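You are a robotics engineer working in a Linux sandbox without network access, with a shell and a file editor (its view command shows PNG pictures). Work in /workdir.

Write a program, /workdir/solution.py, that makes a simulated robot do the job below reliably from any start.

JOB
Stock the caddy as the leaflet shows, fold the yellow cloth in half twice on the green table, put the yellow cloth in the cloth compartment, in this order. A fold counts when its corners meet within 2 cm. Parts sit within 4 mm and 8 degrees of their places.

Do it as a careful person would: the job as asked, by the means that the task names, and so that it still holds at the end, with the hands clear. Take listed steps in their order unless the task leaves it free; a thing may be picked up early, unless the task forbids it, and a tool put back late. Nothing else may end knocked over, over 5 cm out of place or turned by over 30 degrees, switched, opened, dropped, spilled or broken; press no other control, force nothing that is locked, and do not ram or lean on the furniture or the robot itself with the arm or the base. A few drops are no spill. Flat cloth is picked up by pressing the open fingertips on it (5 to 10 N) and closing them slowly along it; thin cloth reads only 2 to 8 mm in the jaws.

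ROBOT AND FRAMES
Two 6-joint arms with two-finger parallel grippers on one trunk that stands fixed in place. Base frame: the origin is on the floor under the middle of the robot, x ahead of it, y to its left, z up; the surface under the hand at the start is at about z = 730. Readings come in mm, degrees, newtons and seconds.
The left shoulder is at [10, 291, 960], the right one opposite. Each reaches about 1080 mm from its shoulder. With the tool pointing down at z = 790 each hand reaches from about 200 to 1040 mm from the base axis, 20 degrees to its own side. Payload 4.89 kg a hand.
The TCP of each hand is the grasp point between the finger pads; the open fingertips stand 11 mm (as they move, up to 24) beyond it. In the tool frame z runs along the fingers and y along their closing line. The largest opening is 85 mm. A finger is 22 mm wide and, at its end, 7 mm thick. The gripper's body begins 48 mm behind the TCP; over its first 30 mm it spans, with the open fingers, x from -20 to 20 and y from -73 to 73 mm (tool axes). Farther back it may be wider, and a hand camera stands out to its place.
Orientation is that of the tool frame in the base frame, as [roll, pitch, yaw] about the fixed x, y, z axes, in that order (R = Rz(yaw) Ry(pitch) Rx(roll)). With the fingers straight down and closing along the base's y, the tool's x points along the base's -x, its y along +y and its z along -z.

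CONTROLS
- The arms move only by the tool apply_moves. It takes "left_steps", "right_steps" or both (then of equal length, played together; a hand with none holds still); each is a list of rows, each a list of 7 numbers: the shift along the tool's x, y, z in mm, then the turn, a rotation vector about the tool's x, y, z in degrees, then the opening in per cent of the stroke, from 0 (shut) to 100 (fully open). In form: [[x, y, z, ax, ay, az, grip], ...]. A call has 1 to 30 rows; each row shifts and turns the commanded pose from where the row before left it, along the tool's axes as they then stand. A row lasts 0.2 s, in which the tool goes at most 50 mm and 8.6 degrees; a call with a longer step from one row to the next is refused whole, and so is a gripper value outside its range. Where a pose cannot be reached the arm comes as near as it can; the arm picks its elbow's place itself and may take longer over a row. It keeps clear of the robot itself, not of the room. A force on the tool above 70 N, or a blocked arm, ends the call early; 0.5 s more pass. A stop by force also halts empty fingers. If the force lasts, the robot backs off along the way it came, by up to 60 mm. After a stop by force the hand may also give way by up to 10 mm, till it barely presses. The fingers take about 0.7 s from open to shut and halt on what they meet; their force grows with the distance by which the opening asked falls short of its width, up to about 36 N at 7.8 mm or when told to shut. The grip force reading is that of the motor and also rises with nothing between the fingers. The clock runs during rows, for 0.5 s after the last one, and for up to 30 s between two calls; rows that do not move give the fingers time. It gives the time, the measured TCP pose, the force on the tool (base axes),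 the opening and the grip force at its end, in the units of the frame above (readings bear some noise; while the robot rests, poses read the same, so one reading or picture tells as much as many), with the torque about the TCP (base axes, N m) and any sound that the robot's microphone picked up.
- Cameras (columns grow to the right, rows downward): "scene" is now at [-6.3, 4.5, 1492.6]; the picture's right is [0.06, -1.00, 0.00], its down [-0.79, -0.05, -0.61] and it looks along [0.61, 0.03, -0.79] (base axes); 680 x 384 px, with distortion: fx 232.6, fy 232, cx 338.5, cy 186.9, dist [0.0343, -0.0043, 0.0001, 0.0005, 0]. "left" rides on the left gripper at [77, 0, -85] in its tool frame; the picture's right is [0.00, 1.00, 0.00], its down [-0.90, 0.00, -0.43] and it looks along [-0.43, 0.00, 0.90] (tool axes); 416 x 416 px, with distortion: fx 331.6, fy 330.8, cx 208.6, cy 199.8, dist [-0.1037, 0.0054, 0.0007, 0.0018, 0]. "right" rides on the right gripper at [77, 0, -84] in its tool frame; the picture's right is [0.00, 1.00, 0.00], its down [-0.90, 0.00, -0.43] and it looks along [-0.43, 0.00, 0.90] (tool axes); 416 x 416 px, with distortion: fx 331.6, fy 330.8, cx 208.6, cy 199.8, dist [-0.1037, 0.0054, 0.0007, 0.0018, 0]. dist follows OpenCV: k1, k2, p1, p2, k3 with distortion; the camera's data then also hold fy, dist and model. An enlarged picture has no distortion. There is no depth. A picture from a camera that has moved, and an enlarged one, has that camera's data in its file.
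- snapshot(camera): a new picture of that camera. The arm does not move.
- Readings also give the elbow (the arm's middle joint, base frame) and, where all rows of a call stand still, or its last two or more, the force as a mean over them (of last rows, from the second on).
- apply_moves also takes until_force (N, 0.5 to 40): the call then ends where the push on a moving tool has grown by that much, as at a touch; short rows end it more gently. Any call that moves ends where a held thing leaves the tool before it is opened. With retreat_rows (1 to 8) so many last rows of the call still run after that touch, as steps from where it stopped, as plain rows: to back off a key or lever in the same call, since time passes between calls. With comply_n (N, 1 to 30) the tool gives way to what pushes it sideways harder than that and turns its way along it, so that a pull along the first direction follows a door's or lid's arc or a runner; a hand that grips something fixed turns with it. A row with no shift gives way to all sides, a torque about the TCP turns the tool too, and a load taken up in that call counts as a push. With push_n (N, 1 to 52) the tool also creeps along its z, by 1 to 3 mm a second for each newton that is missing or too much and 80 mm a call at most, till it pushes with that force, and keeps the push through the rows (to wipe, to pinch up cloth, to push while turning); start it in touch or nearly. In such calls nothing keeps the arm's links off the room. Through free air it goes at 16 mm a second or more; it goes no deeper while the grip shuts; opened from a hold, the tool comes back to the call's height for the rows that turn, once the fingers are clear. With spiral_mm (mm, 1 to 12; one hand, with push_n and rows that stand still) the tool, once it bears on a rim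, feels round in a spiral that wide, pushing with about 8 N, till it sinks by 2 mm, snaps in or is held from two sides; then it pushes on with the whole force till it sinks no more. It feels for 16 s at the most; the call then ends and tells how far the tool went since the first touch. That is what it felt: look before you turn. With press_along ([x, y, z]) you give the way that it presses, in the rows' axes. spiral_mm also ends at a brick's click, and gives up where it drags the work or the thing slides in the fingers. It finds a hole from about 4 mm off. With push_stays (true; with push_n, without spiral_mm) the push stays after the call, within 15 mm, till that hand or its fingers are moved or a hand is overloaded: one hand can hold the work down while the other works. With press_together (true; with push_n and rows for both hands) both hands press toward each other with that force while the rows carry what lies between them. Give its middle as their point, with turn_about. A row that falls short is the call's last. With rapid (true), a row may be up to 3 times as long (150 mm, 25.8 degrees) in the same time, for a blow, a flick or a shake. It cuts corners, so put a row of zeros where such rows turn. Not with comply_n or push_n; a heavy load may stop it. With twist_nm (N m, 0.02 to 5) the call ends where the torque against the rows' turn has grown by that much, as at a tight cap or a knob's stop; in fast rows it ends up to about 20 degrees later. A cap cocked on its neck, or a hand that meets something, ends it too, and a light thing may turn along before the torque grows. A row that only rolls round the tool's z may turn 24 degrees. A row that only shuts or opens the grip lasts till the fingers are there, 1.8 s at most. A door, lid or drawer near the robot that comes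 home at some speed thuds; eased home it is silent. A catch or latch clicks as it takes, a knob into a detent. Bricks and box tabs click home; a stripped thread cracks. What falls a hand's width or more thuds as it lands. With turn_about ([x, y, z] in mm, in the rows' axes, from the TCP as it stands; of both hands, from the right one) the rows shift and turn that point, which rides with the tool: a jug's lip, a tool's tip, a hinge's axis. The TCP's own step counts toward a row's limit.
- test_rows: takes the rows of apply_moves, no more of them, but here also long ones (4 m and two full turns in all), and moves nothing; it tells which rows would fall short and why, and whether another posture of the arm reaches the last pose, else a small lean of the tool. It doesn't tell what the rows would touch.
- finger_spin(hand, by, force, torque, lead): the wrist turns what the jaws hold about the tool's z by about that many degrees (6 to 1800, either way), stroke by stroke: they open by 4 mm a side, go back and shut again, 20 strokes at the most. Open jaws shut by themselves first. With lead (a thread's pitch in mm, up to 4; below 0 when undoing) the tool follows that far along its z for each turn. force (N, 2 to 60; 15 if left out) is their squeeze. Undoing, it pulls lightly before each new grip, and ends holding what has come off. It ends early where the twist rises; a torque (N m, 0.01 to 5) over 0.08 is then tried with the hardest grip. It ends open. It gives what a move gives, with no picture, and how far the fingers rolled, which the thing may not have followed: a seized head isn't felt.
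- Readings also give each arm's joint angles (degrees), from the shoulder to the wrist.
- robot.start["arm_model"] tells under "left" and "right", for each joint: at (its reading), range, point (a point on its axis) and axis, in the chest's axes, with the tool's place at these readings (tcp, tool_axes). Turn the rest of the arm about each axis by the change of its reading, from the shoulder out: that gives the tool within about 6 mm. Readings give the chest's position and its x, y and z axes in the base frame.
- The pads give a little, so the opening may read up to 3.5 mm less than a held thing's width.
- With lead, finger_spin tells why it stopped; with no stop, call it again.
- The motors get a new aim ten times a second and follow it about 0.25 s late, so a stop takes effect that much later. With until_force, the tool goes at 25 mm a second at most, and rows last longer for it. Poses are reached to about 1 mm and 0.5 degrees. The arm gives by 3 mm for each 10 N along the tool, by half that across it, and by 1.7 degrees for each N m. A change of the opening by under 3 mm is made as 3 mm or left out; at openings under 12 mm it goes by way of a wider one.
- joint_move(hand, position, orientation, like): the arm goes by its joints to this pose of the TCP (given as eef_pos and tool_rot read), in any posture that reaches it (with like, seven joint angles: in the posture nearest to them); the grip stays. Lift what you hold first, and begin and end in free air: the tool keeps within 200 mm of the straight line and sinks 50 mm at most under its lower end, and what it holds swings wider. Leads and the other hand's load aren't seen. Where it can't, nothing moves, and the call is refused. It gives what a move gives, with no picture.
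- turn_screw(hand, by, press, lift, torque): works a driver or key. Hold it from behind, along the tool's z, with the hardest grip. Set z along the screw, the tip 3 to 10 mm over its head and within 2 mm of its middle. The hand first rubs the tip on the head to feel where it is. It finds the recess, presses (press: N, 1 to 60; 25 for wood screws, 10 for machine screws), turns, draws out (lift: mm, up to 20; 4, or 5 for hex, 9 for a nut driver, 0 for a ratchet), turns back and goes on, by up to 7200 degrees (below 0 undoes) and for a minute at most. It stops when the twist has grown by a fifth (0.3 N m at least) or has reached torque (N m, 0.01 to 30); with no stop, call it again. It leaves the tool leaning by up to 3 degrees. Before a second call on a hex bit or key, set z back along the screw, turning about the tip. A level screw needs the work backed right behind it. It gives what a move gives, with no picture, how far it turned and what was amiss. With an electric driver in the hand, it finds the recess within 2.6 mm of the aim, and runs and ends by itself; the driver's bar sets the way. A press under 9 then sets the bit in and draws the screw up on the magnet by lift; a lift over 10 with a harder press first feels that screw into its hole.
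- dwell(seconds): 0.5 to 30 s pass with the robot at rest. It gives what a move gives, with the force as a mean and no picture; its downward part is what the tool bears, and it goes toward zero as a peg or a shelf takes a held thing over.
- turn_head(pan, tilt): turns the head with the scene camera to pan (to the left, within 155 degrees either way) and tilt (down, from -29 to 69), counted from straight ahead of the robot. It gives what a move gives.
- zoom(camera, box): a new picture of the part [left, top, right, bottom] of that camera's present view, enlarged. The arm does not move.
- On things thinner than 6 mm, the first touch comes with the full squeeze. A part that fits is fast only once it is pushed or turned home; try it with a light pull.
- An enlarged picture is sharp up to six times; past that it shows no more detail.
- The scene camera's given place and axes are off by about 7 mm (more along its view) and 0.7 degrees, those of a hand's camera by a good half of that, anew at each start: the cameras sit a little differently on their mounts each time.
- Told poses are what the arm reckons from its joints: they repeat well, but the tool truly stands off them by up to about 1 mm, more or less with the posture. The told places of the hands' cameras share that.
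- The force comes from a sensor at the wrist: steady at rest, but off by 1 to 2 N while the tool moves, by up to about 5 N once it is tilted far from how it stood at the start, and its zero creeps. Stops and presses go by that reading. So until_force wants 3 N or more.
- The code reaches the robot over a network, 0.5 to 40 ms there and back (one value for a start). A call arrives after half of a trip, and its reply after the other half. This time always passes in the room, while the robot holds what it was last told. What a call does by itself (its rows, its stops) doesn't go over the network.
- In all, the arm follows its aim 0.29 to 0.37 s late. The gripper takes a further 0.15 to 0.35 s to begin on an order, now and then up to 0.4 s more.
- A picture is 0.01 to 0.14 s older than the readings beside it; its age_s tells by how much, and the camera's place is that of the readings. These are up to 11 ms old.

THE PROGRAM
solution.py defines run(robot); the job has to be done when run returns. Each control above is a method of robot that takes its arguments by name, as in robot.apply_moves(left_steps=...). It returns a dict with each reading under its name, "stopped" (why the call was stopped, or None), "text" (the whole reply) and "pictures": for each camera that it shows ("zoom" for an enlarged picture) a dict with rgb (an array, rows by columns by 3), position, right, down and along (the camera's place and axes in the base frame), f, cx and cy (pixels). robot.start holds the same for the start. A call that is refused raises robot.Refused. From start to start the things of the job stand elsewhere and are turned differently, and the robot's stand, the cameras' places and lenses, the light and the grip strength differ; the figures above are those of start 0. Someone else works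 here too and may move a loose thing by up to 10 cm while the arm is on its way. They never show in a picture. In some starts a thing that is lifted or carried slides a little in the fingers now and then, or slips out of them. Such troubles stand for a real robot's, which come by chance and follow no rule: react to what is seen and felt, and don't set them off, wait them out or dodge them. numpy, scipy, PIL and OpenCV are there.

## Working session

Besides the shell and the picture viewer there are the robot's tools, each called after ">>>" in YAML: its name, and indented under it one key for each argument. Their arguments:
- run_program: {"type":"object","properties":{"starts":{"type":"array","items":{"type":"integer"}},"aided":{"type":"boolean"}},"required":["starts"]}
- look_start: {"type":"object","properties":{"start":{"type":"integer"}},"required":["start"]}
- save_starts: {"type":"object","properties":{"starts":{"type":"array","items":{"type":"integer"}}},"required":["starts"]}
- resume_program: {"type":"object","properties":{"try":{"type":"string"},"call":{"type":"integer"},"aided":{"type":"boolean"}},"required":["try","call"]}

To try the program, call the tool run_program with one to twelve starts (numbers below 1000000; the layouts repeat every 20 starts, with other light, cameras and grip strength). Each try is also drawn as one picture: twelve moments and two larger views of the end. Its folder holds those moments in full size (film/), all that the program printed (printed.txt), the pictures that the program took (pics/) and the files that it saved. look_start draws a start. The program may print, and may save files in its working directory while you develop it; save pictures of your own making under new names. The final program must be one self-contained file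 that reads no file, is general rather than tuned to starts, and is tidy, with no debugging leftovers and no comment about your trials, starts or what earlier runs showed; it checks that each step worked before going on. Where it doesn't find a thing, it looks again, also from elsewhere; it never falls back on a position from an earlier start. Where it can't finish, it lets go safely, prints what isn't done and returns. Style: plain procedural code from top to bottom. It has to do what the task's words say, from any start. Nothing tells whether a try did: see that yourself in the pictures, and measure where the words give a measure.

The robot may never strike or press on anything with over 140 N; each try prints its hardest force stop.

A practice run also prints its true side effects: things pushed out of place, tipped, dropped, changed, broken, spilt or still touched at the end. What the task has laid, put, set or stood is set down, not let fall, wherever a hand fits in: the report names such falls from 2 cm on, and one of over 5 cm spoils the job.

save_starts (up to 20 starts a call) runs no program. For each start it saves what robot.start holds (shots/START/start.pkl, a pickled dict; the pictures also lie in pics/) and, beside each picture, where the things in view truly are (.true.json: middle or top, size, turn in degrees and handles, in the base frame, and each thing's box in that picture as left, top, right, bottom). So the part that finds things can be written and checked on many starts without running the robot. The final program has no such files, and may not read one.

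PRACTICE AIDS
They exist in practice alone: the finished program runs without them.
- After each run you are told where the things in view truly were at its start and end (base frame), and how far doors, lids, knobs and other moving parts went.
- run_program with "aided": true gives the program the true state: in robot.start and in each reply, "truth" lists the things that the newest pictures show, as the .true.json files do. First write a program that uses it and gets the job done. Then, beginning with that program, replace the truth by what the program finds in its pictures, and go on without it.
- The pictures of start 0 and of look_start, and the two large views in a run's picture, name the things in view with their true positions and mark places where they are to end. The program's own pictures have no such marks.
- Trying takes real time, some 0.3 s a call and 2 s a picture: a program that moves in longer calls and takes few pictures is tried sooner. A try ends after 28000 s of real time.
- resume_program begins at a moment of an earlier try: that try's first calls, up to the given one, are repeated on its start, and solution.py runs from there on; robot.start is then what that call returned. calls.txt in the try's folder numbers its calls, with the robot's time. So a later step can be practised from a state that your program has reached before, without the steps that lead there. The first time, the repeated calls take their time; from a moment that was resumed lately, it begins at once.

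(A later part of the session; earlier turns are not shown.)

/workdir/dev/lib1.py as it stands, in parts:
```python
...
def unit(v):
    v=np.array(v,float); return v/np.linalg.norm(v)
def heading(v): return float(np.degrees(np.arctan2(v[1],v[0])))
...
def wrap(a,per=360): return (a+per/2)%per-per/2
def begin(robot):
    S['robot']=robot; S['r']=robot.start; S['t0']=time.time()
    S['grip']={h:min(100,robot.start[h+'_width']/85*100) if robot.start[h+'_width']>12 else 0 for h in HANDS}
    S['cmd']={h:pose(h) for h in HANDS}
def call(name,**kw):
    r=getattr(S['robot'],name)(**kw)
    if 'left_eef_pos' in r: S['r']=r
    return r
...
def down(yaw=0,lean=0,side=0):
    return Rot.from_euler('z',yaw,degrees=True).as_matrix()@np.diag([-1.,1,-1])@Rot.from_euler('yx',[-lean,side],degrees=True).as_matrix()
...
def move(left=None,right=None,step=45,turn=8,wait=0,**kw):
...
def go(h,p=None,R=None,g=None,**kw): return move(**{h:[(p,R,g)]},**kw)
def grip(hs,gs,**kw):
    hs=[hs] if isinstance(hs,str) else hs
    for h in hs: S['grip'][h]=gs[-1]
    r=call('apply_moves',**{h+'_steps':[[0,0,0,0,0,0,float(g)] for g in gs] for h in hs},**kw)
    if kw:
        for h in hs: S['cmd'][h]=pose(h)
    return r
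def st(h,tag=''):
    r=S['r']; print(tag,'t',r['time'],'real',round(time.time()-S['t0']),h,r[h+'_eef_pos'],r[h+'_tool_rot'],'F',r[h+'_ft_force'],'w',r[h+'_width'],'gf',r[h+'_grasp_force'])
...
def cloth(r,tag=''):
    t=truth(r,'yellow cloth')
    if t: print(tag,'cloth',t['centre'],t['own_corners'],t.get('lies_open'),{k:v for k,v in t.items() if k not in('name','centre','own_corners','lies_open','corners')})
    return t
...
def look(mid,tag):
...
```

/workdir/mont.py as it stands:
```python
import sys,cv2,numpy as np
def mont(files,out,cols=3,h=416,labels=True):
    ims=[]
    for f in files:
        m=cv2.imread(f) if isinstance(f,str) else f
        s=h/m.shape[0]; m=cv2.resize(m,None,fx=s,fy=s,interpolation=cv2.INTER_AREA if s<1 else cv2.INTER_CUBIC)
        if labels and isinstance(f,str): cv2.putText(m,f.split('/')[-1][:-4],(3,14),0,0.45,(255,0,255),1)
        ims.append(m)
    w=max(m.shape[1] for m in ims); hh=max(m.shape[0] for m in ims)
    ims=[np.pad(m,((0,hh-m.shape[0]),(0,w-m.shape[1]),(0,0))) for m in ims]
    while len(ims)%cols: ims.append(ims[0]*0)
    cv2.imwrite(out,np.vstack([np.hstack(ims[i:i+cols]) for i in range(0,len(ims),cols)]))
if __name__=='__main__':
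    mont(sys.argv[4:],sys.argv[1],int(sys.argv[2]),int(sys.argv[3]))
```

```bash
cd /workdir; for d in $(ls -d runs/* | tail -3); do echo $d; ls $d; cat $d/printed.txt | cut -c1-220; done
```

```text
runs/004_start0
calls.txt
film
film.png
pics
printed.txt
solution.py
top01_pile.png
top02_kite.png
top03_once.png
top04_flat.png
 cloth [707.0, 153.0, 746.0] [[601.0, 190.0, 735.0], [647.0, 145.0, 733.0], [738.0, 56.0, 731.0], [735.0, 212.0, 755.0]] 0.32 {'top_z': 786.0}
pile cloth [707.0, 153.0, 746.0] [[601.0, 190.0, 735.0], [647.0, 145.0, 733.0], [738.0, 56.0, 731.0], [735.0, 212.0, 755.0]] 0.32 {'top_z': 786.0}
area 0.365
[738.  56.] [0.26505843 0.96423235] 60.47887837492023
down t 6.9 real 11 left [744.4, 78.8, 754.6] [180.0, -0.1, -105.4] F [0.1, 0.6, 0.5] w 29.9 gf 0.1
pinched t 15.8 real 36 left [744.9, 78.6, 754.8] [180.0, 0.2, -105.4] F [1.1, 0.1, 6.1] w 2.1 gf 36.2
kite cloth [622.0, 173.0, 741.0] [[560.0, 332.0, 731.0], [638.0, 234.0, 735.0], [608.0, -20.0, 738.0], [692.0, 209.0, 731.0]] 0.35 {'top_z': 761.0}
area 0.385
left [698. 216.] [-0.95 -0.31] 114 18
right [611. -10.] [0.06 1.  ] 43 87
down t 35.3 real 93 left [675.5, 209.2, 754.6] [-179.9, 0.0, -162.5] F [-1.7, 0.6, 10.1] w 30.7 gf 0.9
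down t 35.3 real 93 right [611.5, 14.0, 754.2] [179.9, -0.1, -93.2] F [0.5, -0.1, 0.6] w 29.9 gf 0.1
pinched t 44.2 real 128 left [675.2, 209.1, 755.1] [-179.8, 0.2, -162.4] F [0.4, 0.2, 7.2] w 1.6 gf 35.8
pinched t 44.2 real 128 right [611.7, 14.3, 754.0] [180.0, 0.0, -93.2] F [-0.4, -0.4, 6.9] w 2.1 gf 35.7
 t 46.9 real 143 left [789.2, 246.3, 1007.3] [-168.1, 15.7, -142.3] F [-0.9, 1.1, -0.9] w 1.6 gf 35.9
 t 46.9 real 143 right [787.8, 60.4, 1007.7] [-160.6, -4.7, -76.1] F [0.3, -0.2, 0.0] w 2.1 gf 35.7
STOP stopped in row 9 (left hand): the force on the tool changed by as much as was asked; the commanded pose now li
taut t 49.2 real 152 left [789.0, 277.9, 1007.6] [-168.1, 15.7, -142.3] F [-0.4, 0.4, -0.9] w 1.6 gf 35.9
 t 49.2 real 152 right [787.5, 61.7, 1007.5] [-160.5, -4.7, -76.1] F [0.4, 1.0, 0.4] w 2.1 gf 34.9
span 204.58167252739463 216.2
hang cloth [777.0, 173.0, 904.0] [[795.0, 293.0, 769.0], [798.0, 130.0, 792.0], [794.0, 29.0, 994.0], [805.0, 284.0, 981.0]] 0.15 {'top_z': 1011.0}
laid t 53.4 real 174 left [495.0, 274.3, 759.7] [-180.0, 0.0, -142.7] F [0.3, -0.4, -0.1] w 1.6 gf 35.5
 t 53.4 real 174 right [495.9, 65.8, 760.3] [-179.8, 0.1, -76.0] F [1.6, -0.2, 0.4] w 2.1 gf 35.7
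once cloth [555.0, 171.0, 734.0] [[686.0, 297.0, 739.0], [665.0, 127.0, 734.0], [493.0, 33.0, 731.0], [500.0, 275.0, 731.0]] 0.64 {'top_z': 762.0}
area 0.746
[ 97. 226.  31. 282.]
left [686. 297.] [-0.74 -0.68] 95 43
right [665. 127.] [-0.99  0.14] 217 -8
down t 65.8 real 199 left [667.9, 280.6, 754.7] [179.7, 0.0, -137.7] F [0.0, -0.3, 3.1] w 29.9 gf 0.0
down t 65.8 real 199 right [641.5, 130.6, 755.4] [179.9, -0.2, 171.6] F [1.0, 0.1, 1.7] w 29.9 gf 0.6
pinched t 69.5 real 213 left [668.1, 280.5, 755.1] [179.9, 0.1, -137.7] F [1.0, -1.9, 6.6] w 1.6 gf 36.0
pinched t 69.5 real 213 right [641.9, 129.9, 755.6] [180.0, 0.2, 171.6] F [-0.9, -0.6, 6.7] w 0.0 gf 27.6
 t 72.0 real 223 left [788.2, 220.1, 1007.3] [-164.0, 12.1, -125.4] F [-0.6, 0.8, -1.1] w 1.6 gf 36.0
 t 72.0 real 223 right [788.8, 86.7, 1006.0] [-179.6, 19.8, -177.9] F [0.2, -0.3, 0.8] w 0.0 gf 27.6
taut t 75.1 real 230 left [788.1, 279.6, 1007.5] [-163.9, 12.1, -125.4] F [-0.3, 0.8, -0.7] w 1.6 gf 36.1
 t 75.1 real 230 right [788.8, 86.7, 1006.1] [-179.6, 19.9, -177.9] F [0.2, -0.2, 0.3] w 0.0 gf 27.3
span 152.8122511289466 192.90000000000003
hang cloth [774.0, 247.0, 832.0] [[807.0, 299.0, 999.0], [867.0, 273.0, 795.0], [699.0, 166.0, 731.0], [757.0, 288.0, 776.0]] 0.16 {'top_z': 999.0}
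laid t 79.2 real 252 left [495.4, 275.6, 757.8] [179.8, 0.1, -125.5] F [1.1, -0.5, 0.6] w 1.6 gf 35.7
 t 79.2 real 252 right [495.3, 90.5, 757.6] [179.9, -0.1, -177.7] F [0.8, 0.0, -0.3] w 0.0 gf 27.7
flat cloth [628.0, 238.0, 742.0] [[477.0, 275.0, 767.0], [652.0, 301.0, 754.0], [613.0, 192.0, 733.0], [683.0, 303.0, 731.0]] 0.32 {'top_z': 773.0}
area 0.355
runs/004_start1
calls.txt
film
film.png
pics
printed.txt
solution.py
top01_pile.png
top02_kite.png
top03_once.png
top04_flat.png
 cloth [697.0, 168.0, 752.0] [[603.0, 175.0, 740.0], [665.0, 158.0, 730.0], [784.0, 118.0, 731.0], [667.0, 207.0, 732.0]] 0.2 {'top_z': 797.0}
pile cloth [697.0, 168.0, 752.0] [[603.0, 175.0, 740.0], [665.0, 158.0, 730.0], [784.0, 118.0, 731.0], [667.0, 207.0, 732.0]] 0.2 {'top_z': 797.0}
area 0.245
[784. 118.] [-0.50626739  0.86237656] 66.33578028070198
down t 6.0 real 11 left [772.0, 138.5, 755.5] [-179.9, 0.1, 120.2] F [-0.2, 0.3, 3.5] w 30.0 gf 0.5
pinched t 10.1 real 25 left [771.5, 138.5, 755.9] [-179.8, 0.1, 120.6] F [-0.9, -1.2, 6.3] w 1.7 gf 27.0
kite cloth [662.0, 217.0, 741.0] [[670.0, 376.0, 731.0], [626.0, 245.0, 730.0], [684.0, 31.0, 736.0], [691.0, 238.0, 733.0]] 0.35 {'top_z': 774.0}
area 0.399
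left [595. 260.] [ 0.98 -0.22] 136 -12
right [674.  37.] [-0.04  1.  ] 69 92
down t 29.0 real 79 left [620.1, 254.7, 755.1] [-180.0, 0.1, 167.2] F [-2.1, 0.4, 9.3] w 30.9 gf 0.8
down t 29.0 real 79 right [673.7, 61.5, 755.5] [179.9, 0.2, -87.6] F [0.5, -0.1, 2.0] w 30.0 gf 0.0
pinched t 37.7 real 118 left [620.3, 254.7, 755.8] [179.9, 0.1, 167.2] F [-0.3, 0.6, 7.5] w 1.7 gf 26.8
pinched t 37.7 real 118 right [673.4, 61.4, 756.0] [179.9, 0.4, -87.5] F [-1.5, 1.0, 7.9] w 6.1 gf 3.7
 t 40.4 real 131 left [837.4, 293.6, 1007.6] [170.2, 17.6, 150.4] F [-1.0, -0.5, -0.3] w 1.7 gf 26.7
 t 40.4 real 131 right [836.8, 113.9, 1006.7] [-160.2, 4.0, -102.5] F [0.9, 1.0, -0.7] w 1.7 gf 26.5
taut t 43.4 real 142 left [836.7, 353.9, 1007.7] [170.2, 17.7, 150.5] F [-0.7, -0.7, -0.2] w 1.7 gf 26.9
 t 43.4 real 142 right [836.9, 114.0, 1006.6] [-160.2, 4.0, -102.4] F [1.0, 1.4, -0.6] w 1.7 gf 26.4
span 201.35724323371986 239.89999999999998
hang cloth [846.0, 256.0, 894.0] [[802.0, 391.0, 780.0], [827.0, 380.0, 948.0], [850.0, 107.0, 951.0], [829.0, 142.0, 776.0]] 0.13 {'top_z': 990.0}
laid t 47.5 real 159 left [544.5, 350.2, 758.3] [-179.9, -0.1, 150.7] F [1.1, 0.1, 1.5] w 1.7 gf 27.1
 t 47.5 real 159 right [546.3, 117.8, 759.0] [-179.6, -0.2, -102.6] F [1.9, 0.0, 5.5] w 1.7 gf 27.0
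once cloth [625.0, 260.0, 733.0] [[727.0, 419.0, 731.0], [541.0, 376.0, 732.0], [574.0, 108.0, 735.0], [762.0, 148.0, 731.0]] 0.79 {'top_z': 749.0}
area 0.94
[ 97. 171. 106. 103.]
left [727. 419.] [-0.54 -0.84] 96 57
right [762. 148.] [-0.73  0.69] 103 -44
down t 60.1 real 186 left [713.3, 399.9, 754.7] [-179.9, 0.1, -122.7] F [-0.9, -0.2, 5.5] w 30.0 gf 0.0
down t 60.1 real 186 right [745.0, 163.7, 755.3] [-179.8, 0.6, 136.6] F [-0.9, -0.8, 7.1] w 30.0 gf 0.8
pinched t 65.3 real 203 left [713.7, 399.2, 755.5] [180.0, 0.1, -122.8] F [-0.6, -0.4, 7.1] w 2.1 gf 27.1
pinched t 65.3 real 203 right [745.4, 164.1, 755.6] [179.9, 0.4, 136.3] F [0.8, 1.8, 6.7] w 0.0 gf 21.8
 t 67.9 real 214 left [837.8, 312.0, 1006.2] [-164.6, 12.7, -128.4] F [-0.5, -0.3, 0.0] w 2.1 gf 26.8
 t 67.9 real 214 right [838.5, 95.2, 1005.9] [164.4, 12.3, 127.3] F [0.8, 1.2, -0.3] w 0.0 gf 21.8
taut t 71.0 real 222 left [838.0, 371.2, 1006.1] [-164.6, 12.8, -128.3] F [-1.2, -0.8, -0.3] w 2.1 gf 26.4
 t 71.0 real 222 right [838.4, 95.6, 1005.9] [164.4, 12.4, 127.3] F [0.7, 1.0, -0.3] w 0.0 gf 21.8
span 236.30224861375336 275.6
hang cloth [809.0, 337.0, 821.0] [[856.0, 388.0, 997.0], [856.0, 405.0, 756.0], [667.0, 283.0, 731.0], [859.0, 381.0, 751.0]] 0.18 {'top_z': 997.0}
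laid t 75.1 real 238 left [545.3, 366.5, 757.9] [179.9, 0.0, -128.6] F [0.7, 0.0, 2.4] w 2.1 gf 26.6
 t 75.1 real 238 right [545.5, 99.0, 757.1] [-179.7, 0.5, 127.7] F [0.0, 0.1, 0.0] w 0.0 gf 21.4
flat cloth [675.0, 338.0, 740.0] [[561.0, 378.0, 755.0], [757.0, 385.0, 741.0], [665.0, 249.0, 733.0], [749.0, 348.0, 754.0]] 0.28 {'top_z': 767.0}
area 0.321
runs/004_start2
calls.txt
film
film.png
pics
printed.txt
solution.py
top01_pile.png
top02_kite.png
top03_once.png
top04_flat.png
 cloth [614.0, 165.0, 753.0] [[528.0, 190.0, 737.0], [576.0, 127.0, 731.0], [685.0, 92.0, 731.0], [590.0, 226.0, 731.0]] 0.2 {'top_z': 813.0}
pile cloth [614.0, 165.0, 753.0] [[528.0, 190.0, 737.0], [576.0, 127.0, 731.0], [685.0, 92.0, 731.0], [590.0, 226.0, 731.0]] 0.2 {'top_z': 813.0}
area 0.201
[685.  92.] [-0.54364668  0.83931418] 42.398876839680916
down t 6.1 real 11 left [672.1, 112.3, 755.5] [-179.9, 0.1, 122.9] F [-0.5, 1.0, 2.7] w 30.3 gf 0.1
pinched t 9.6 real 23 left [672.2, 111.8, 756.0] [-179.8, 0.0, 122.8] F [-1.9, 0.9, 7.1] w 1.7 gf 33.4
kite cloth [594.0, 201.0, 736.0] [[615.0, 380.0, 731.0], [589.0, 248.0, 731.0], [669.0, 85.0, 731.0], [559.0, 209.0, 750.0]] 0.47 {'top_z': 757.0}
area 0.514
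left [528. 248.] [ 1.   -0.01] 178 0
right [618.  52.] [0.16 0.99] 91 81
down t 28.8 real 78 left [551.3, 248.0, 755.8] [179.9, 0.4, -180.0] F [-2.4, 1.0, 10.2] w 30.3 gf 0.6
down t 28.8 real 78 right [621.5, 76.3, 755.4] [-179.9, 0.1, -99.2] F [-0.2, -0.2, 1.2] w 30.3 gf 0.1
pinched t 32.7 real 98 left [551.6, 247.6, 756.6] [179.9, 0.4, 179.9] F [-2.0, 0.6, 6.9] w 0.0 gf 27.3
pinched t 32.7 real 98 right [621.1, 77.3, 755.7] [179.9, 0.3, -99.2] F [-1.8, 1.1, 6.0] w 1.7 gf 33.9
 t 35.6 real 110 left [789.1, 286.6, 1006.4] [172.2, 18.1, 156.5] F [-0.9, -0.1, -0.9] w 0.0 gf 27.9
 t 35.6 real 110 right [788.2, 120.2, 1006.7] [-162.6, 10.0, -119.7] F [0.1, 0.2, -0.5] w 1.7 gf 33.9
taut t 38.7 real 121 left [788.7, 345.9, 1006.6] [172.2, 18.3, 156.4] F [-0.3, 0.2, 0.0] w 0.0 gf 27.6
 t 38.7 real 121 right [788.1, 120.2, 1006.7] [-162.5, 10.0, -119.6] F [-0.1, -0.2, -0.3] w 1.7 gf 33.9
span 185.81454281503923 225.7
hang cloth [796.0, 145.0, 861.0] [[805.0, 200.0, 731.0], [823.0, 142.0, 731.0], [738.0, 102.0, 907.0], [746.0, 131.0, 887.0]] 0.14 {'top_z': 1006.0}
laid t 42.9 real 141 left [495.5, 342.4, 757.9] [-179.8, 0.1, 156.3] F [-0.2, 0.9, 0.1] w 0.0 gf 27.4
 t 42.9 real 141 right [495.6, 122.5, 757.1] [-179.8, -0.2, -119.6] F [-0.2, -0.2, -0.1] w 1.7 gf 34.4
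once cloth [628.0, 129.0, 738.0] [[773.0, 194.0, 731.0], [742.0, 79.0, 754.0], [488.0, 21.0, 731.0], [604.0, 88.0, 731.0]] 0.56 {'top_z': 762.0}
area 0.617
solution.py:6: RuntimeWarning: invalid value encountered in divide
  v=np.array(v,float); return v/np.linalg.norm(v)
[ 16. 123.  57. 359.]
left [742.  79.] [-0.96  0.28] 119 -16
right [488.  21.] [0.69 0.72] 61 46
down t 53.5 real 162 left [718.2, 86.0, 755.1] [-179.9, -0.2, 163.8] F [-2.7, 1.6, 9.5] w 29.9 gf 0.3
down t 53.5 real 162 right [504.9, 37.4, 754.8] [-179.8, -0.3, -134.2] F [-1.3, -1.6, 7.8] w 29.6 gf 0.8
pinched t 58.0 real 182 left [719.1, 85.7, 755.6] [-179.7, -0.3, 163.7] F [-2.1, 1.4, 8.5] w 0.7 gf 33.8
pinched t 58.0 real 182 right [505.3, 37.3, 755.3] [-179.9, 0.1, -134.2] F [-1.0, -1.2, 7.0] w 2.0 gf 33.8
 t 61.3 real 197 left [786.5, 301.8, 1007.4] [-162.3, 9.8, -117.0] F [-0.7, -0.3, -1.3] w 0.3 gf 32.0
 t 61.3 real 197 right [787.7, 104.6, 1005.5] [-163.5, -11.3, -57.8] F [-0.5, -0.2, 0.5] w 2.0 gf 33.6
taut t 64.4 real 211 left [785.9, 361.8, 1007.2] [-162.3, 9.8, -117.1] F [-0.2, -2.2, -0.9] w 0.3 gf 31.9
 t 64.4 real 211 right [787.5, 105.1, 1005.9] [-163.3, -11.2, -57.9] F [-0.6, 1.8, 0.2] w 2.0 gf 33.9
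span 219.4660126726268 256.70000000000005
hang cloth [783.0, 237.0, 881.0] [[791.0, 375.0, 750.0], [815.0, 350.0, 951.0], [805.0, 87.0, 995.0], [778.0, 118.0, 749.0]] 0.15 {'top_z': 995.0}
STOP stopped in row 6 (left hand): the held thing left the tool; the commanded pose is now the measured one
laid t 66.1 real 220 left [697.9, 360.6, 928.4] [-168.1, 6.6, -117.1] F [-0.3, 0.3, -0.8] w 0.0 gf 23.5
 t 66.1 real 220 right [699.3, 106.2, 927.6] [-168.9, -7.6, -57.2] F [0.3, 0.0, 0.5] w 2.0 gf 33.8
flat cloth [702.0, 180.0, 740.0] [[758.0, 347.0, 731.0], [760.0, 240.0, 741.0], [738.0, 30.0, 732.0], [747.0, 98.0, 731.0]] 0.4 {'top_z': 770.0}
area 0.415
```

```bash
cd /workdir; python3 mont.py pics/m.png 4 450 runs/004_start*/top*.png; python3 mont.py pics/m2.png 3 360 runs/004_start*/pics/*zoom.png
```

```text
(no output)
```

View /workdir/pics/m.png

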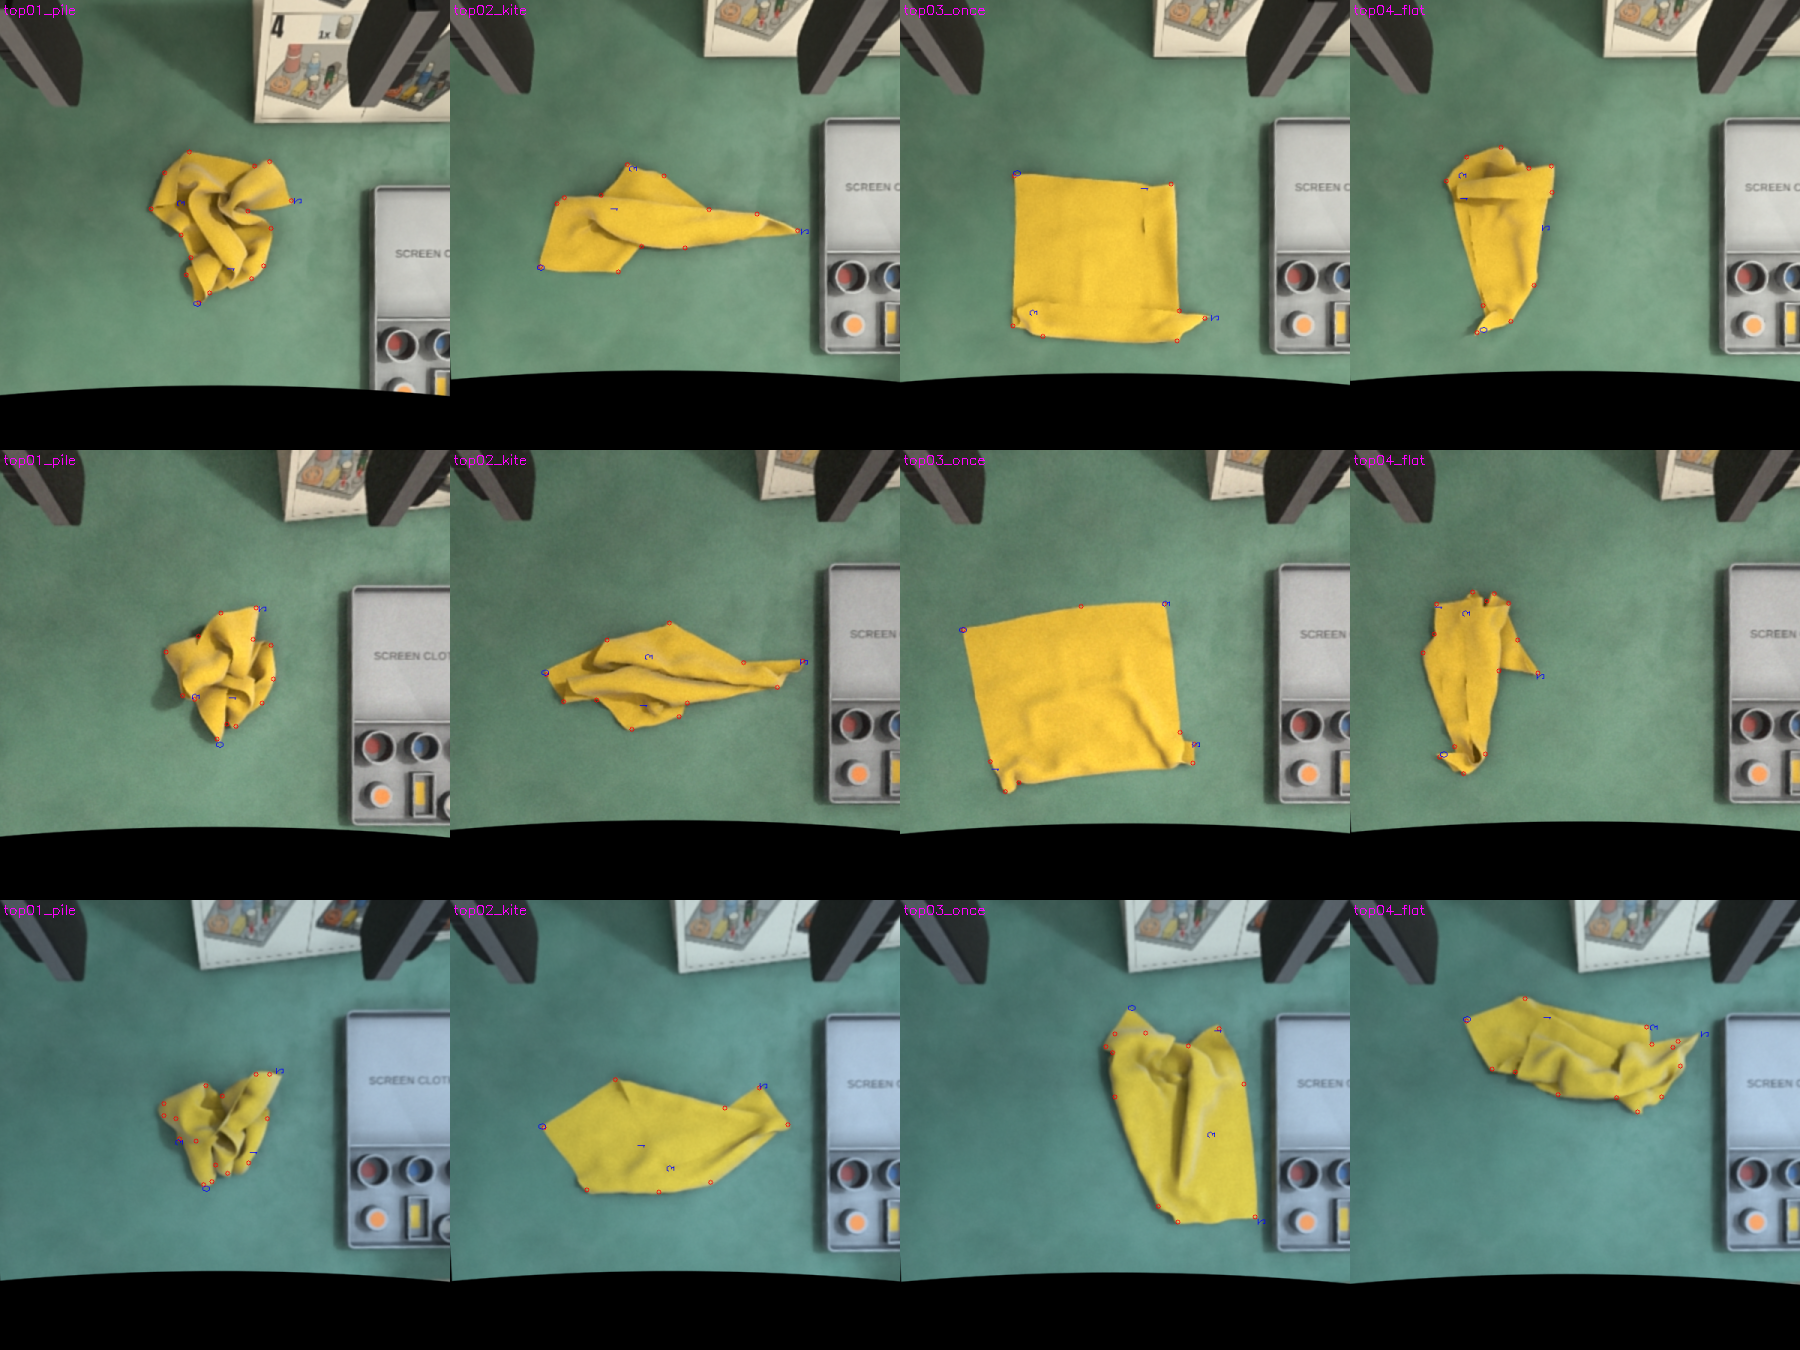

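View /workdir/pics/m2.png

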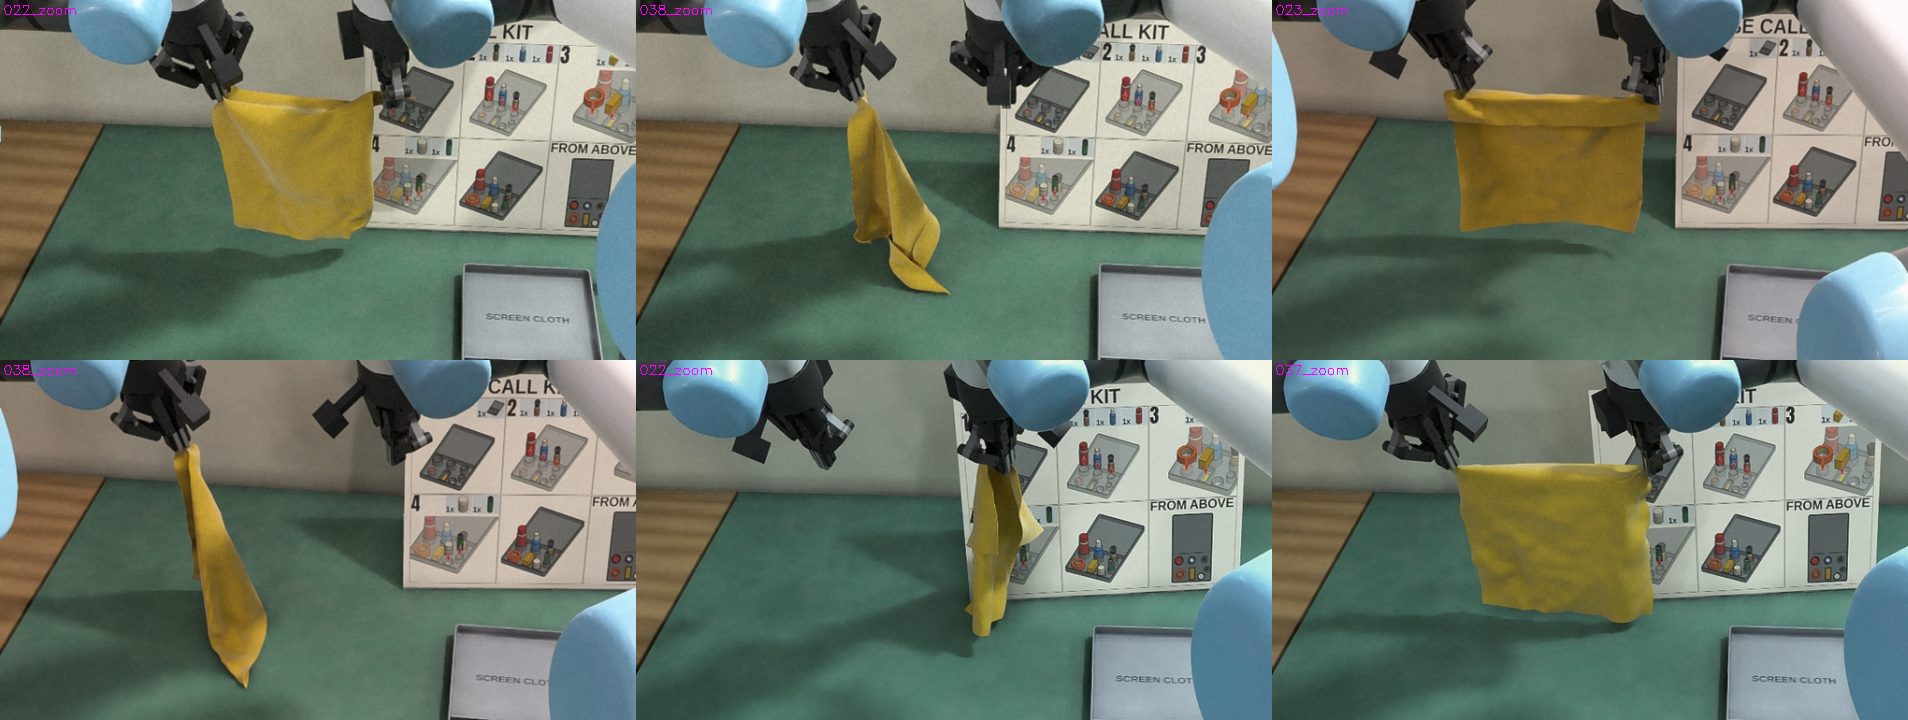

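```bash
cd /workdir; cat runs/004_start1/calls.txt | tr '\n' ';'; python3 - <<'E'
s=open('dev/lib1.py').read()
s=s.replace("S={}\n","S={}\ndef print(*a):\n    open('log.txt','a').write(' '.join(str(v) for v in a)+'\\n')\n",1)
open('dev/lib1.py','w').write(s)
E
cat > dev/e3.py <<'E'
def run(robot):
    begin(robot)
    k,t=look([630,260,0],'now')
    h='left'
    tests=[(0,24,0,30,7),(3,24,0,30,7),(0,32,0,30,7),(3,32,0,40,7),(0,32,90,30,7),(3,32,45,30,7),(0,24,0,20,7),(3,24,90,20,7)]
    for ci,dep,rel,w,f in tests:
        O=np.array(t['own_corners'])[:,:2]; d=unit(O[(ci+2)%4]-O[ci])
        q=O[ci]+dep*d; yaw=wrap(heading(d)+rel+20,180)-20
        print('TEST',ci,dep,rel,w,f,O[ci],round(yaw))
        move(left=[([*q,850],down(yaw),w/.85),([*q,762],)]); go(h,[*q,753.5],step=10); st(h,'down')
        call('snapshot',camera=h)
        grip(h,[w/.85]*2+list(np.linspace(w/.85,0,7)[1:])+[0],push_n=f); st(h,'shut')
        go(h,[*q,785]); st(h,'up'); cloth(call('snapshot',camera=h),'up')
        go(h,[*q,757]); grip(h,[w/.85]*2); go(h,[*q,850]); t=cloth(call('snapshot',camera=h),'after')
E
cat dev/lib1.py dev/e3.py > solution.py
```

```text
1 1.7 s apply_moves;2 1.7 s snapshot;3 5.2 s apply_moves;4 6.0 s apply_moves;5 10.1 s apply_moves;6 13.9 s apply_moves;7 18.8 s apply_moves;8 20.3 s apply_moves;9 21.5 s apply_moves;10 24.0 s apply_moves;11 24.0 s snapshot;12 28.2 s apply_moves;13 29.0 s apply_moves;14 37.7 s apply_moves;15 40.4 s apply_moves;16 43.4 s apply_moves;17 43.4 s zoom;18 47.5 s apply_moves;19 49.9 s apply_moves;20 53.1 s apply_moves;21 55.2 s apply_moves;22 55.2 s snapshot;23 59.2 s apply_moves;24 60.1 s apply_moves;25 65.3 s apply_moves;26 67.9 s apply_moves;27 71.0 s apply_moves;28 71.0 s zoom;29 75.1 s apply_moves;30 76.5 s apply_moves;31 79.4 s apply_moves;32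 81.6 s apply_moves;33 81.6 s snapshot;
```

>>> resume_program:
  try: "runs/004_start1"
  call: 22
  aided: true

```text
start 1: the program ran to its end; ended at 169 s after 82 calls; force stops 0; side effects: none; picture: runs/005_start1/film.png
truly, at the start (base frame, mm): contact spray can middle [537.0, -349.0, 778.0], turned 21.0 degrees; screen cleaner middle [703.0, -366.0, 775.0], turned -22.0 degrees; dusting brush middle [649.0, -239.0, 768.0], turned 165.0 degrees; solder dispenser middle [774.0, -432.0, 761.0], turned 26.0 degrees; heat paste middle [706.0, -239.0, 749.0], turned 78.0 degrees; orange tape roll middle [632.0, -403.0, 739.0], turned -75.0 degrees; fuse pack middle [786.0, -234.0, 745.0], turned -59.0 degrees; yellow cloth middle [697.0, 168.0, 752.0], its own corners [[603.0, 175.0, 740.0], [665.0, 158.0, 730.0], [784.0, 118.0, 731.0], [667.0, 207.0, 732.0]], 20% lying open; green table top [798.0, 77.0, 730.0], turned -90.0 degrees; cloth compartment top [719.0, -90.0, 736.0], turned -90.0 degrees; grey caddy middle [653.0, -90.0, 744.0], turned -90.0 degrees
truly, at the end (base frame, mm): contact spray can middle [537.0, -349.0, 778.0], turned 21.0 degrees; screen cleaner middle [703.0, -366.0, 775.0], turned -22.0 degrees; dusting brush middle [649.0, -239.0, 768.0], turned 165.0 degrees; solder dispenser middle [774.0, -432.0, 761.0], turned 26.0 degrees; heat paste middle [706.0, -239.0, 749.0], turned 78.0 degrees; orange tape roll middle [632.0, -403.0, 739.0], turned -75.0 degrees; fuse pack middle [786.0, -234.0, 745.0], turned -59.0 degrees; yellow cloth middle [650.0, 261.0, 732.0], its own corners [[753.0, 419.0, 735.0], [551.0, 378.0, 732.0], [587.0, 107.0, 731.0], [802.0, 149.0, 731.0]], 84% lying open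; green table top [798.0, 77.0, 730.0], turned -90.0 degrees; cloth compartment top [719.0, -90.0, 736.0], turned -90.0 degrees; grey caddy middle [653.0, -90.0, 744.0], turned -90.0 degrees; leaflet middle [1015.0, -113.0, 863.0], turned -84.0 degrees
```

```bash
cd /workdir; d=$(ls -d runs/* | tail -1); echo $d; cut -c1-170 $d/log.txt | grep -v ^area; python3 mont.py pics/m.png 6 300 $(ls $d/pics/*left.png | tail -24)
```

```text
runs/005_start1
now cloth [625.0, 260.0, 733.0] [[727.0, 419.0, 731.0], [541.0, 376.0, 732.0], [574.0, 108.0, 735.0], [762.0, 148.0, 731.0]] 0.79 {'top_z': 749.0}
TEST 0 24 0 30 7 [727. 419.] 64
down t 60.4 real 7 left [717.2, 397.8, 754.5] [180.0, -0.1, -116.4] F [-0.2, -0.1, 3.8] w 30.0 gf 0.5
shut t 64.3 real 18 left [717.5, 398.0, 755.4] [-180.0, 0.1, -116.3] F [-0.8, -0.5, 6.3] w 2.1 gf 26.2
up t 65.2 real 21 left [716.3, 396.8, 781.3] [179.9, 0.1, -116.3] F [-0.1, -0.4, -0.6] w 2.1 gf 26.4
up cloth [628.0, 263.0, 735.0] [[726.0, 418.0, 767.0], [543.0, 378.0, 732.0], [575.0, 108.0, 731.0], [768.0, 160.0, 731.0]] 0.76 {'top_z': 767.0}
after cloth [627.0, 263.0, 733.0] [[727.0, 420.0, 737.0], [543.0, 378.0, 732.0], [575.0, 108.0, 731.0], [768.0, 159.0, 731.0]] 0.78 {'top_z': 748.0}
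TEST 3 24 0 30 7 [768. 159.] -44
down t 73.7 real 38 left [751.1, 175.4, 754.7] [-179.9, 0.0, 135.8] F [-2.8, 0.9, 10.1] w 30.4 gf 0.6
shut t 77.6 real 49 left [751.1, 175.3, 755.2] [179.8, 0.4, 135.8] F [-0.4, 0.4, 6.4] w 0.0 gf 22.2
up t 78.4 real 52 left [750.7, 176.4, 781.4] [-180.0, 0.3, 135.8] F [-0.3, -0.1, -0.1] w 0.0 gf 21.9
up cloth [630.0, 261.0, 733.0] [[732.0, 420.0, 735.0], [543.0, 378.0, 732.0], [578.0, 106.0, 731.0], [776.0, 155.0, 731.0]] 0.8 {'top_z': 748.0}
after cloth [630.0, 261.0, 733.0] [[732.0, 420.0, 736.0], [543.0, 378.0, 732.0], [578.0, 106.0, 731.0], [775.0, 155.0, 731.0]] 0.81 {'top_z': 748.0}
TEST 0 32 0 30 7 [732. 420.] 64
down t 86.8 real 68 left [717.7, 391.5, 754.8] [179.9, 0.0, -116.1] F [-2.2, 0.2, 9.7] w 30.4 gf 0.7
shut t 90.0 real 79 left [718.2, 391.3, 755.3] [179.9, 0.0, -116.1] F [0.5, 0.8, 6.1] w 2.1 gf 26.3
up t 90.9 real 82 left [717.3, 391.5, 781.5] [179.7, -0.2, -116.1] F [0.2, -0.3, -0.2] w 2.1 gf 26.6
up cloth [633.0, 262.0, 736.0] [[731.0, 420.0, 769.0], [543.0, 378.0, 732.0], [578.0, 107.0, 731.0], [779.0, 162.0, 731.0]] 0.77 {'top_z': 769.0}
after cloth [632.0, 262.0, 733.0] [[733.0, 421.0, 739.0], [543.0, 378.0, 732.0], [578.0, 107.0, 731.0], [779.0, 162.0, 731.0]] 0.79 {'top_z': 747.0}
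TEST 3 32 0 40 7 [779. 162.] -42
down t 99.9 real 100 left [754.2, 183.7, 753.8] [180.0, -0.3, 137.5] F [-1.5, 0.8, 8.1] w 40.3 gf 0.4
shut t 108.4 real 125 left [755.0, 183.7, 755.5] [-179.8, 0.0, 137.3] F [0.2, 0.8, 5.9] w 2.1 gf 4.9
up t 109.2 real 129 left [754.4, 183.8, 781.8] [-179.8, 0.0, 137.3] F [-0.4, 0.4, -0.2] w 2.1 gf 5.1
up cloth [639.0, 260.0, 735.0] [[740.0, 418.0, 736.0], [545.0, 375.0, 732.0], [587.0, 104.0, 731.0], [776.0, 166.0, 773.0]] 0.78 {'top_z': 773.0}
after cloth [639.0, 260.0, 733.0] [[738.0, 421.0, 738.0], [545.0, 375.0, 732.0], [587.0, 104.0, 731.0], [788.0, 159.0, 736.0]] 0.82 {'top_z': 747.0}
TEST 0 32 90 30 7 [738. 421.] -25
down t 116.1 real 147 left [723.3, 392.3, 754.7] [179.8, 0.0, 154.7] F [-1.3, -0.1, 7.6] w 30.4 gf 0.5
shut t 119.7 real 159 left [723.1, 392.7, 755.2] [179.4, 0.0, 154.8] F [0.6, 2.2, 6.5] w 0.0 gf 16.0
up t 120.6 real 161 left [724.3, 391.9, 782.2] [179.6, -0.1, 154.7] F [0.2, 0.1, -0.1] w 0.0 gf 16.7
up cloth [642.0, 265.0, 733.0] [[737.0, 419.0, 736.0], [546.0, 379.0, 732.0], [585.0, 110.0, 731.0], [791.0, 164.0, 735.0]] 0.81 {'top_z': 746.0}
after cloth [642.0, 266.0, 733.0] [[740.0, 426.0, 734.0], [546.0, 379.0, 732.0], [585.0, 110.0, 731.0], [791.0, 163.0, 735.0]] 0.82 {'top_z': 746.0}
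TEST 3 32 45 30 7 [791. 163.] 4
down t 127.7 real 180 left [766.8, 183.4, 754.8] [-179.9, -0.2, -176.5] F [-1.1, 0.2, 6.0] w 30.0 gf 0.1
shut t 131.6 real 196 left [766.9, 183.7, 755.6] [-179.7, -0.2, -176.4] F [0.2, 1.0, 7.5] w 2.1 gf 26.3
up t 132.5 real 200 left [766.2, 183.8, 780.3] [-179.7, -0.5, -176.4] F [-0.1, -0.1, -0.4] w 2.1 gf 26.8
up cloth [646.0, 262.0, 736.0] [[752.0, 415.0, 735.0], [549.0, 378.0, 731.0], [586.0, 109.0, 731.0], [788.0, 176.0, 744.0]] 0.79 {'top_z': 769.0}
after cloth [646.0, 261.0, 733.0] [[752.0, 415.0, 734.0], [549.0, 378.0, 731.0], [586.0, 109.0, 731.0], [794.0, 155.0, 731.0]] 0.82 {'top_z': 746.0}
TEST 0 24 0 20 7 [752. 415.] 62
down t 140.0 real 221 left [740.4, 394.0, 755.5] [-179.9, 0.0, -118.6] F [-1.7, -0.4, 13.0] w 19.9 gf 0.2
shut t 148.1 real 250 left [740.5, 394.0, 755.6] [179.8, -0.2, -118.5] F [-1.3, 0.2, 7.0] w 1.3 gf 14.1
up t 149.0 real 254 left [739.9, 394.2, 780.9] [179.8, -0.2, -118.5] F [0.5, -0.1, -0.4] w 1.3 gf 14.2
up cloth [646.0, 263.0, 734.0] [[746.0, 420.0, 755.0], [550.0, 379.0, 731.0], [586.0, 109.0, 731.0], [794.0, 154.0, 732.0]] 0.81 {'top_z': 759.0}
after cloth [646.0, 263.0, 733.0] [[751.0, 419.0, 735.0], [550.0, 379.0, 732.0], [586.0, 109.0, 731.0], [794.0, 155.0, 732.0]] 0.82 {'top_z': 746.0}
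TEST 3 24 90 20 7 [794. 155.] 47
down t 156.2 real 275 left [776.0, 170.5, 755.4] [-179.7, 0.2, -132.7] F [-3.0, 0.5, 10.5] w 20.4 gf 0.6
shut t 164.0 real 300 left [776.1, 170.7, 755.3] [-179.5, 0.2, -132.7] F [-0.2, 0.4, 7.2] w 0.0 gf 6.0
up t 164.9 real 302 left [775.0, 171.7, 781.0] [-179.7, 0.1, -132.7] F [-0.2, 0.1, -0.1] w 0.0 gf 6.1
up cloth [650.0, 261.0, 732.0] [[753.0, 419.0, 735.0], [551.0, 378.0, 732.0], [587.0, 107.0, 731.0], [796.0, 155.0, 731.0]] 0.84 {'top_z': 746.0}
after cloth [650.0, 261.0, 732.0] [[753.0, 419.0, 735.0], [551.0, 378.0, 732.0], [587.0, 107.0, 731.0], [802.0, 149.0, 731.0]] 0.84 {'top_z': 746.0}
```

View /workdir/pics/m.png

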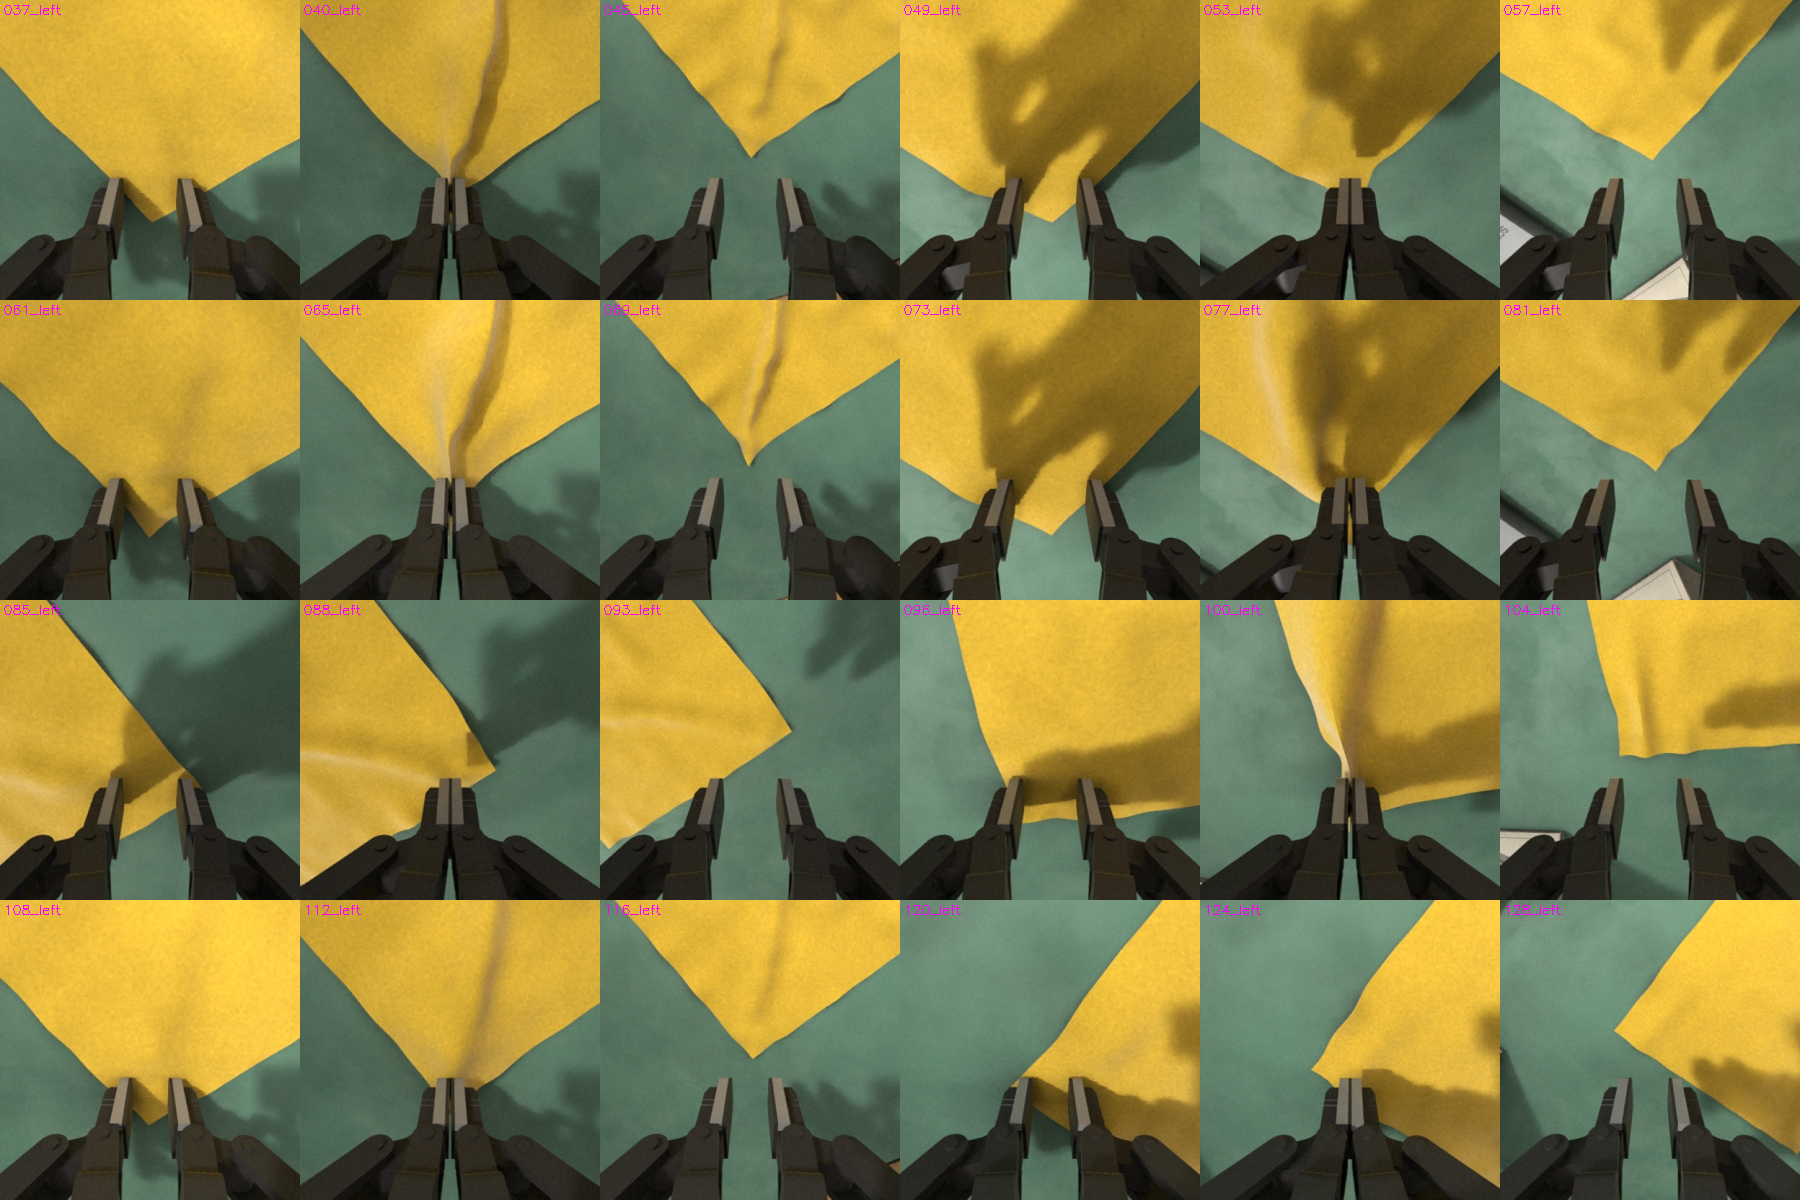

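```bash
cd /workdir; ls . dev runs; tail -3 runs/005_start1/calls.txt
```

```text
.:
dev
mont.py
pics
runs
shots
solution.py
start0

dev:
e1.py
e2.py
e3.py
lib0.py
lib1.py

runs:
002_start0
003_start0
004_start0
004_start1
004_start2
005_start1
102 167.7 s apply_moves
103 168.9 s apply_moves
104 168.9 s snapshot
```

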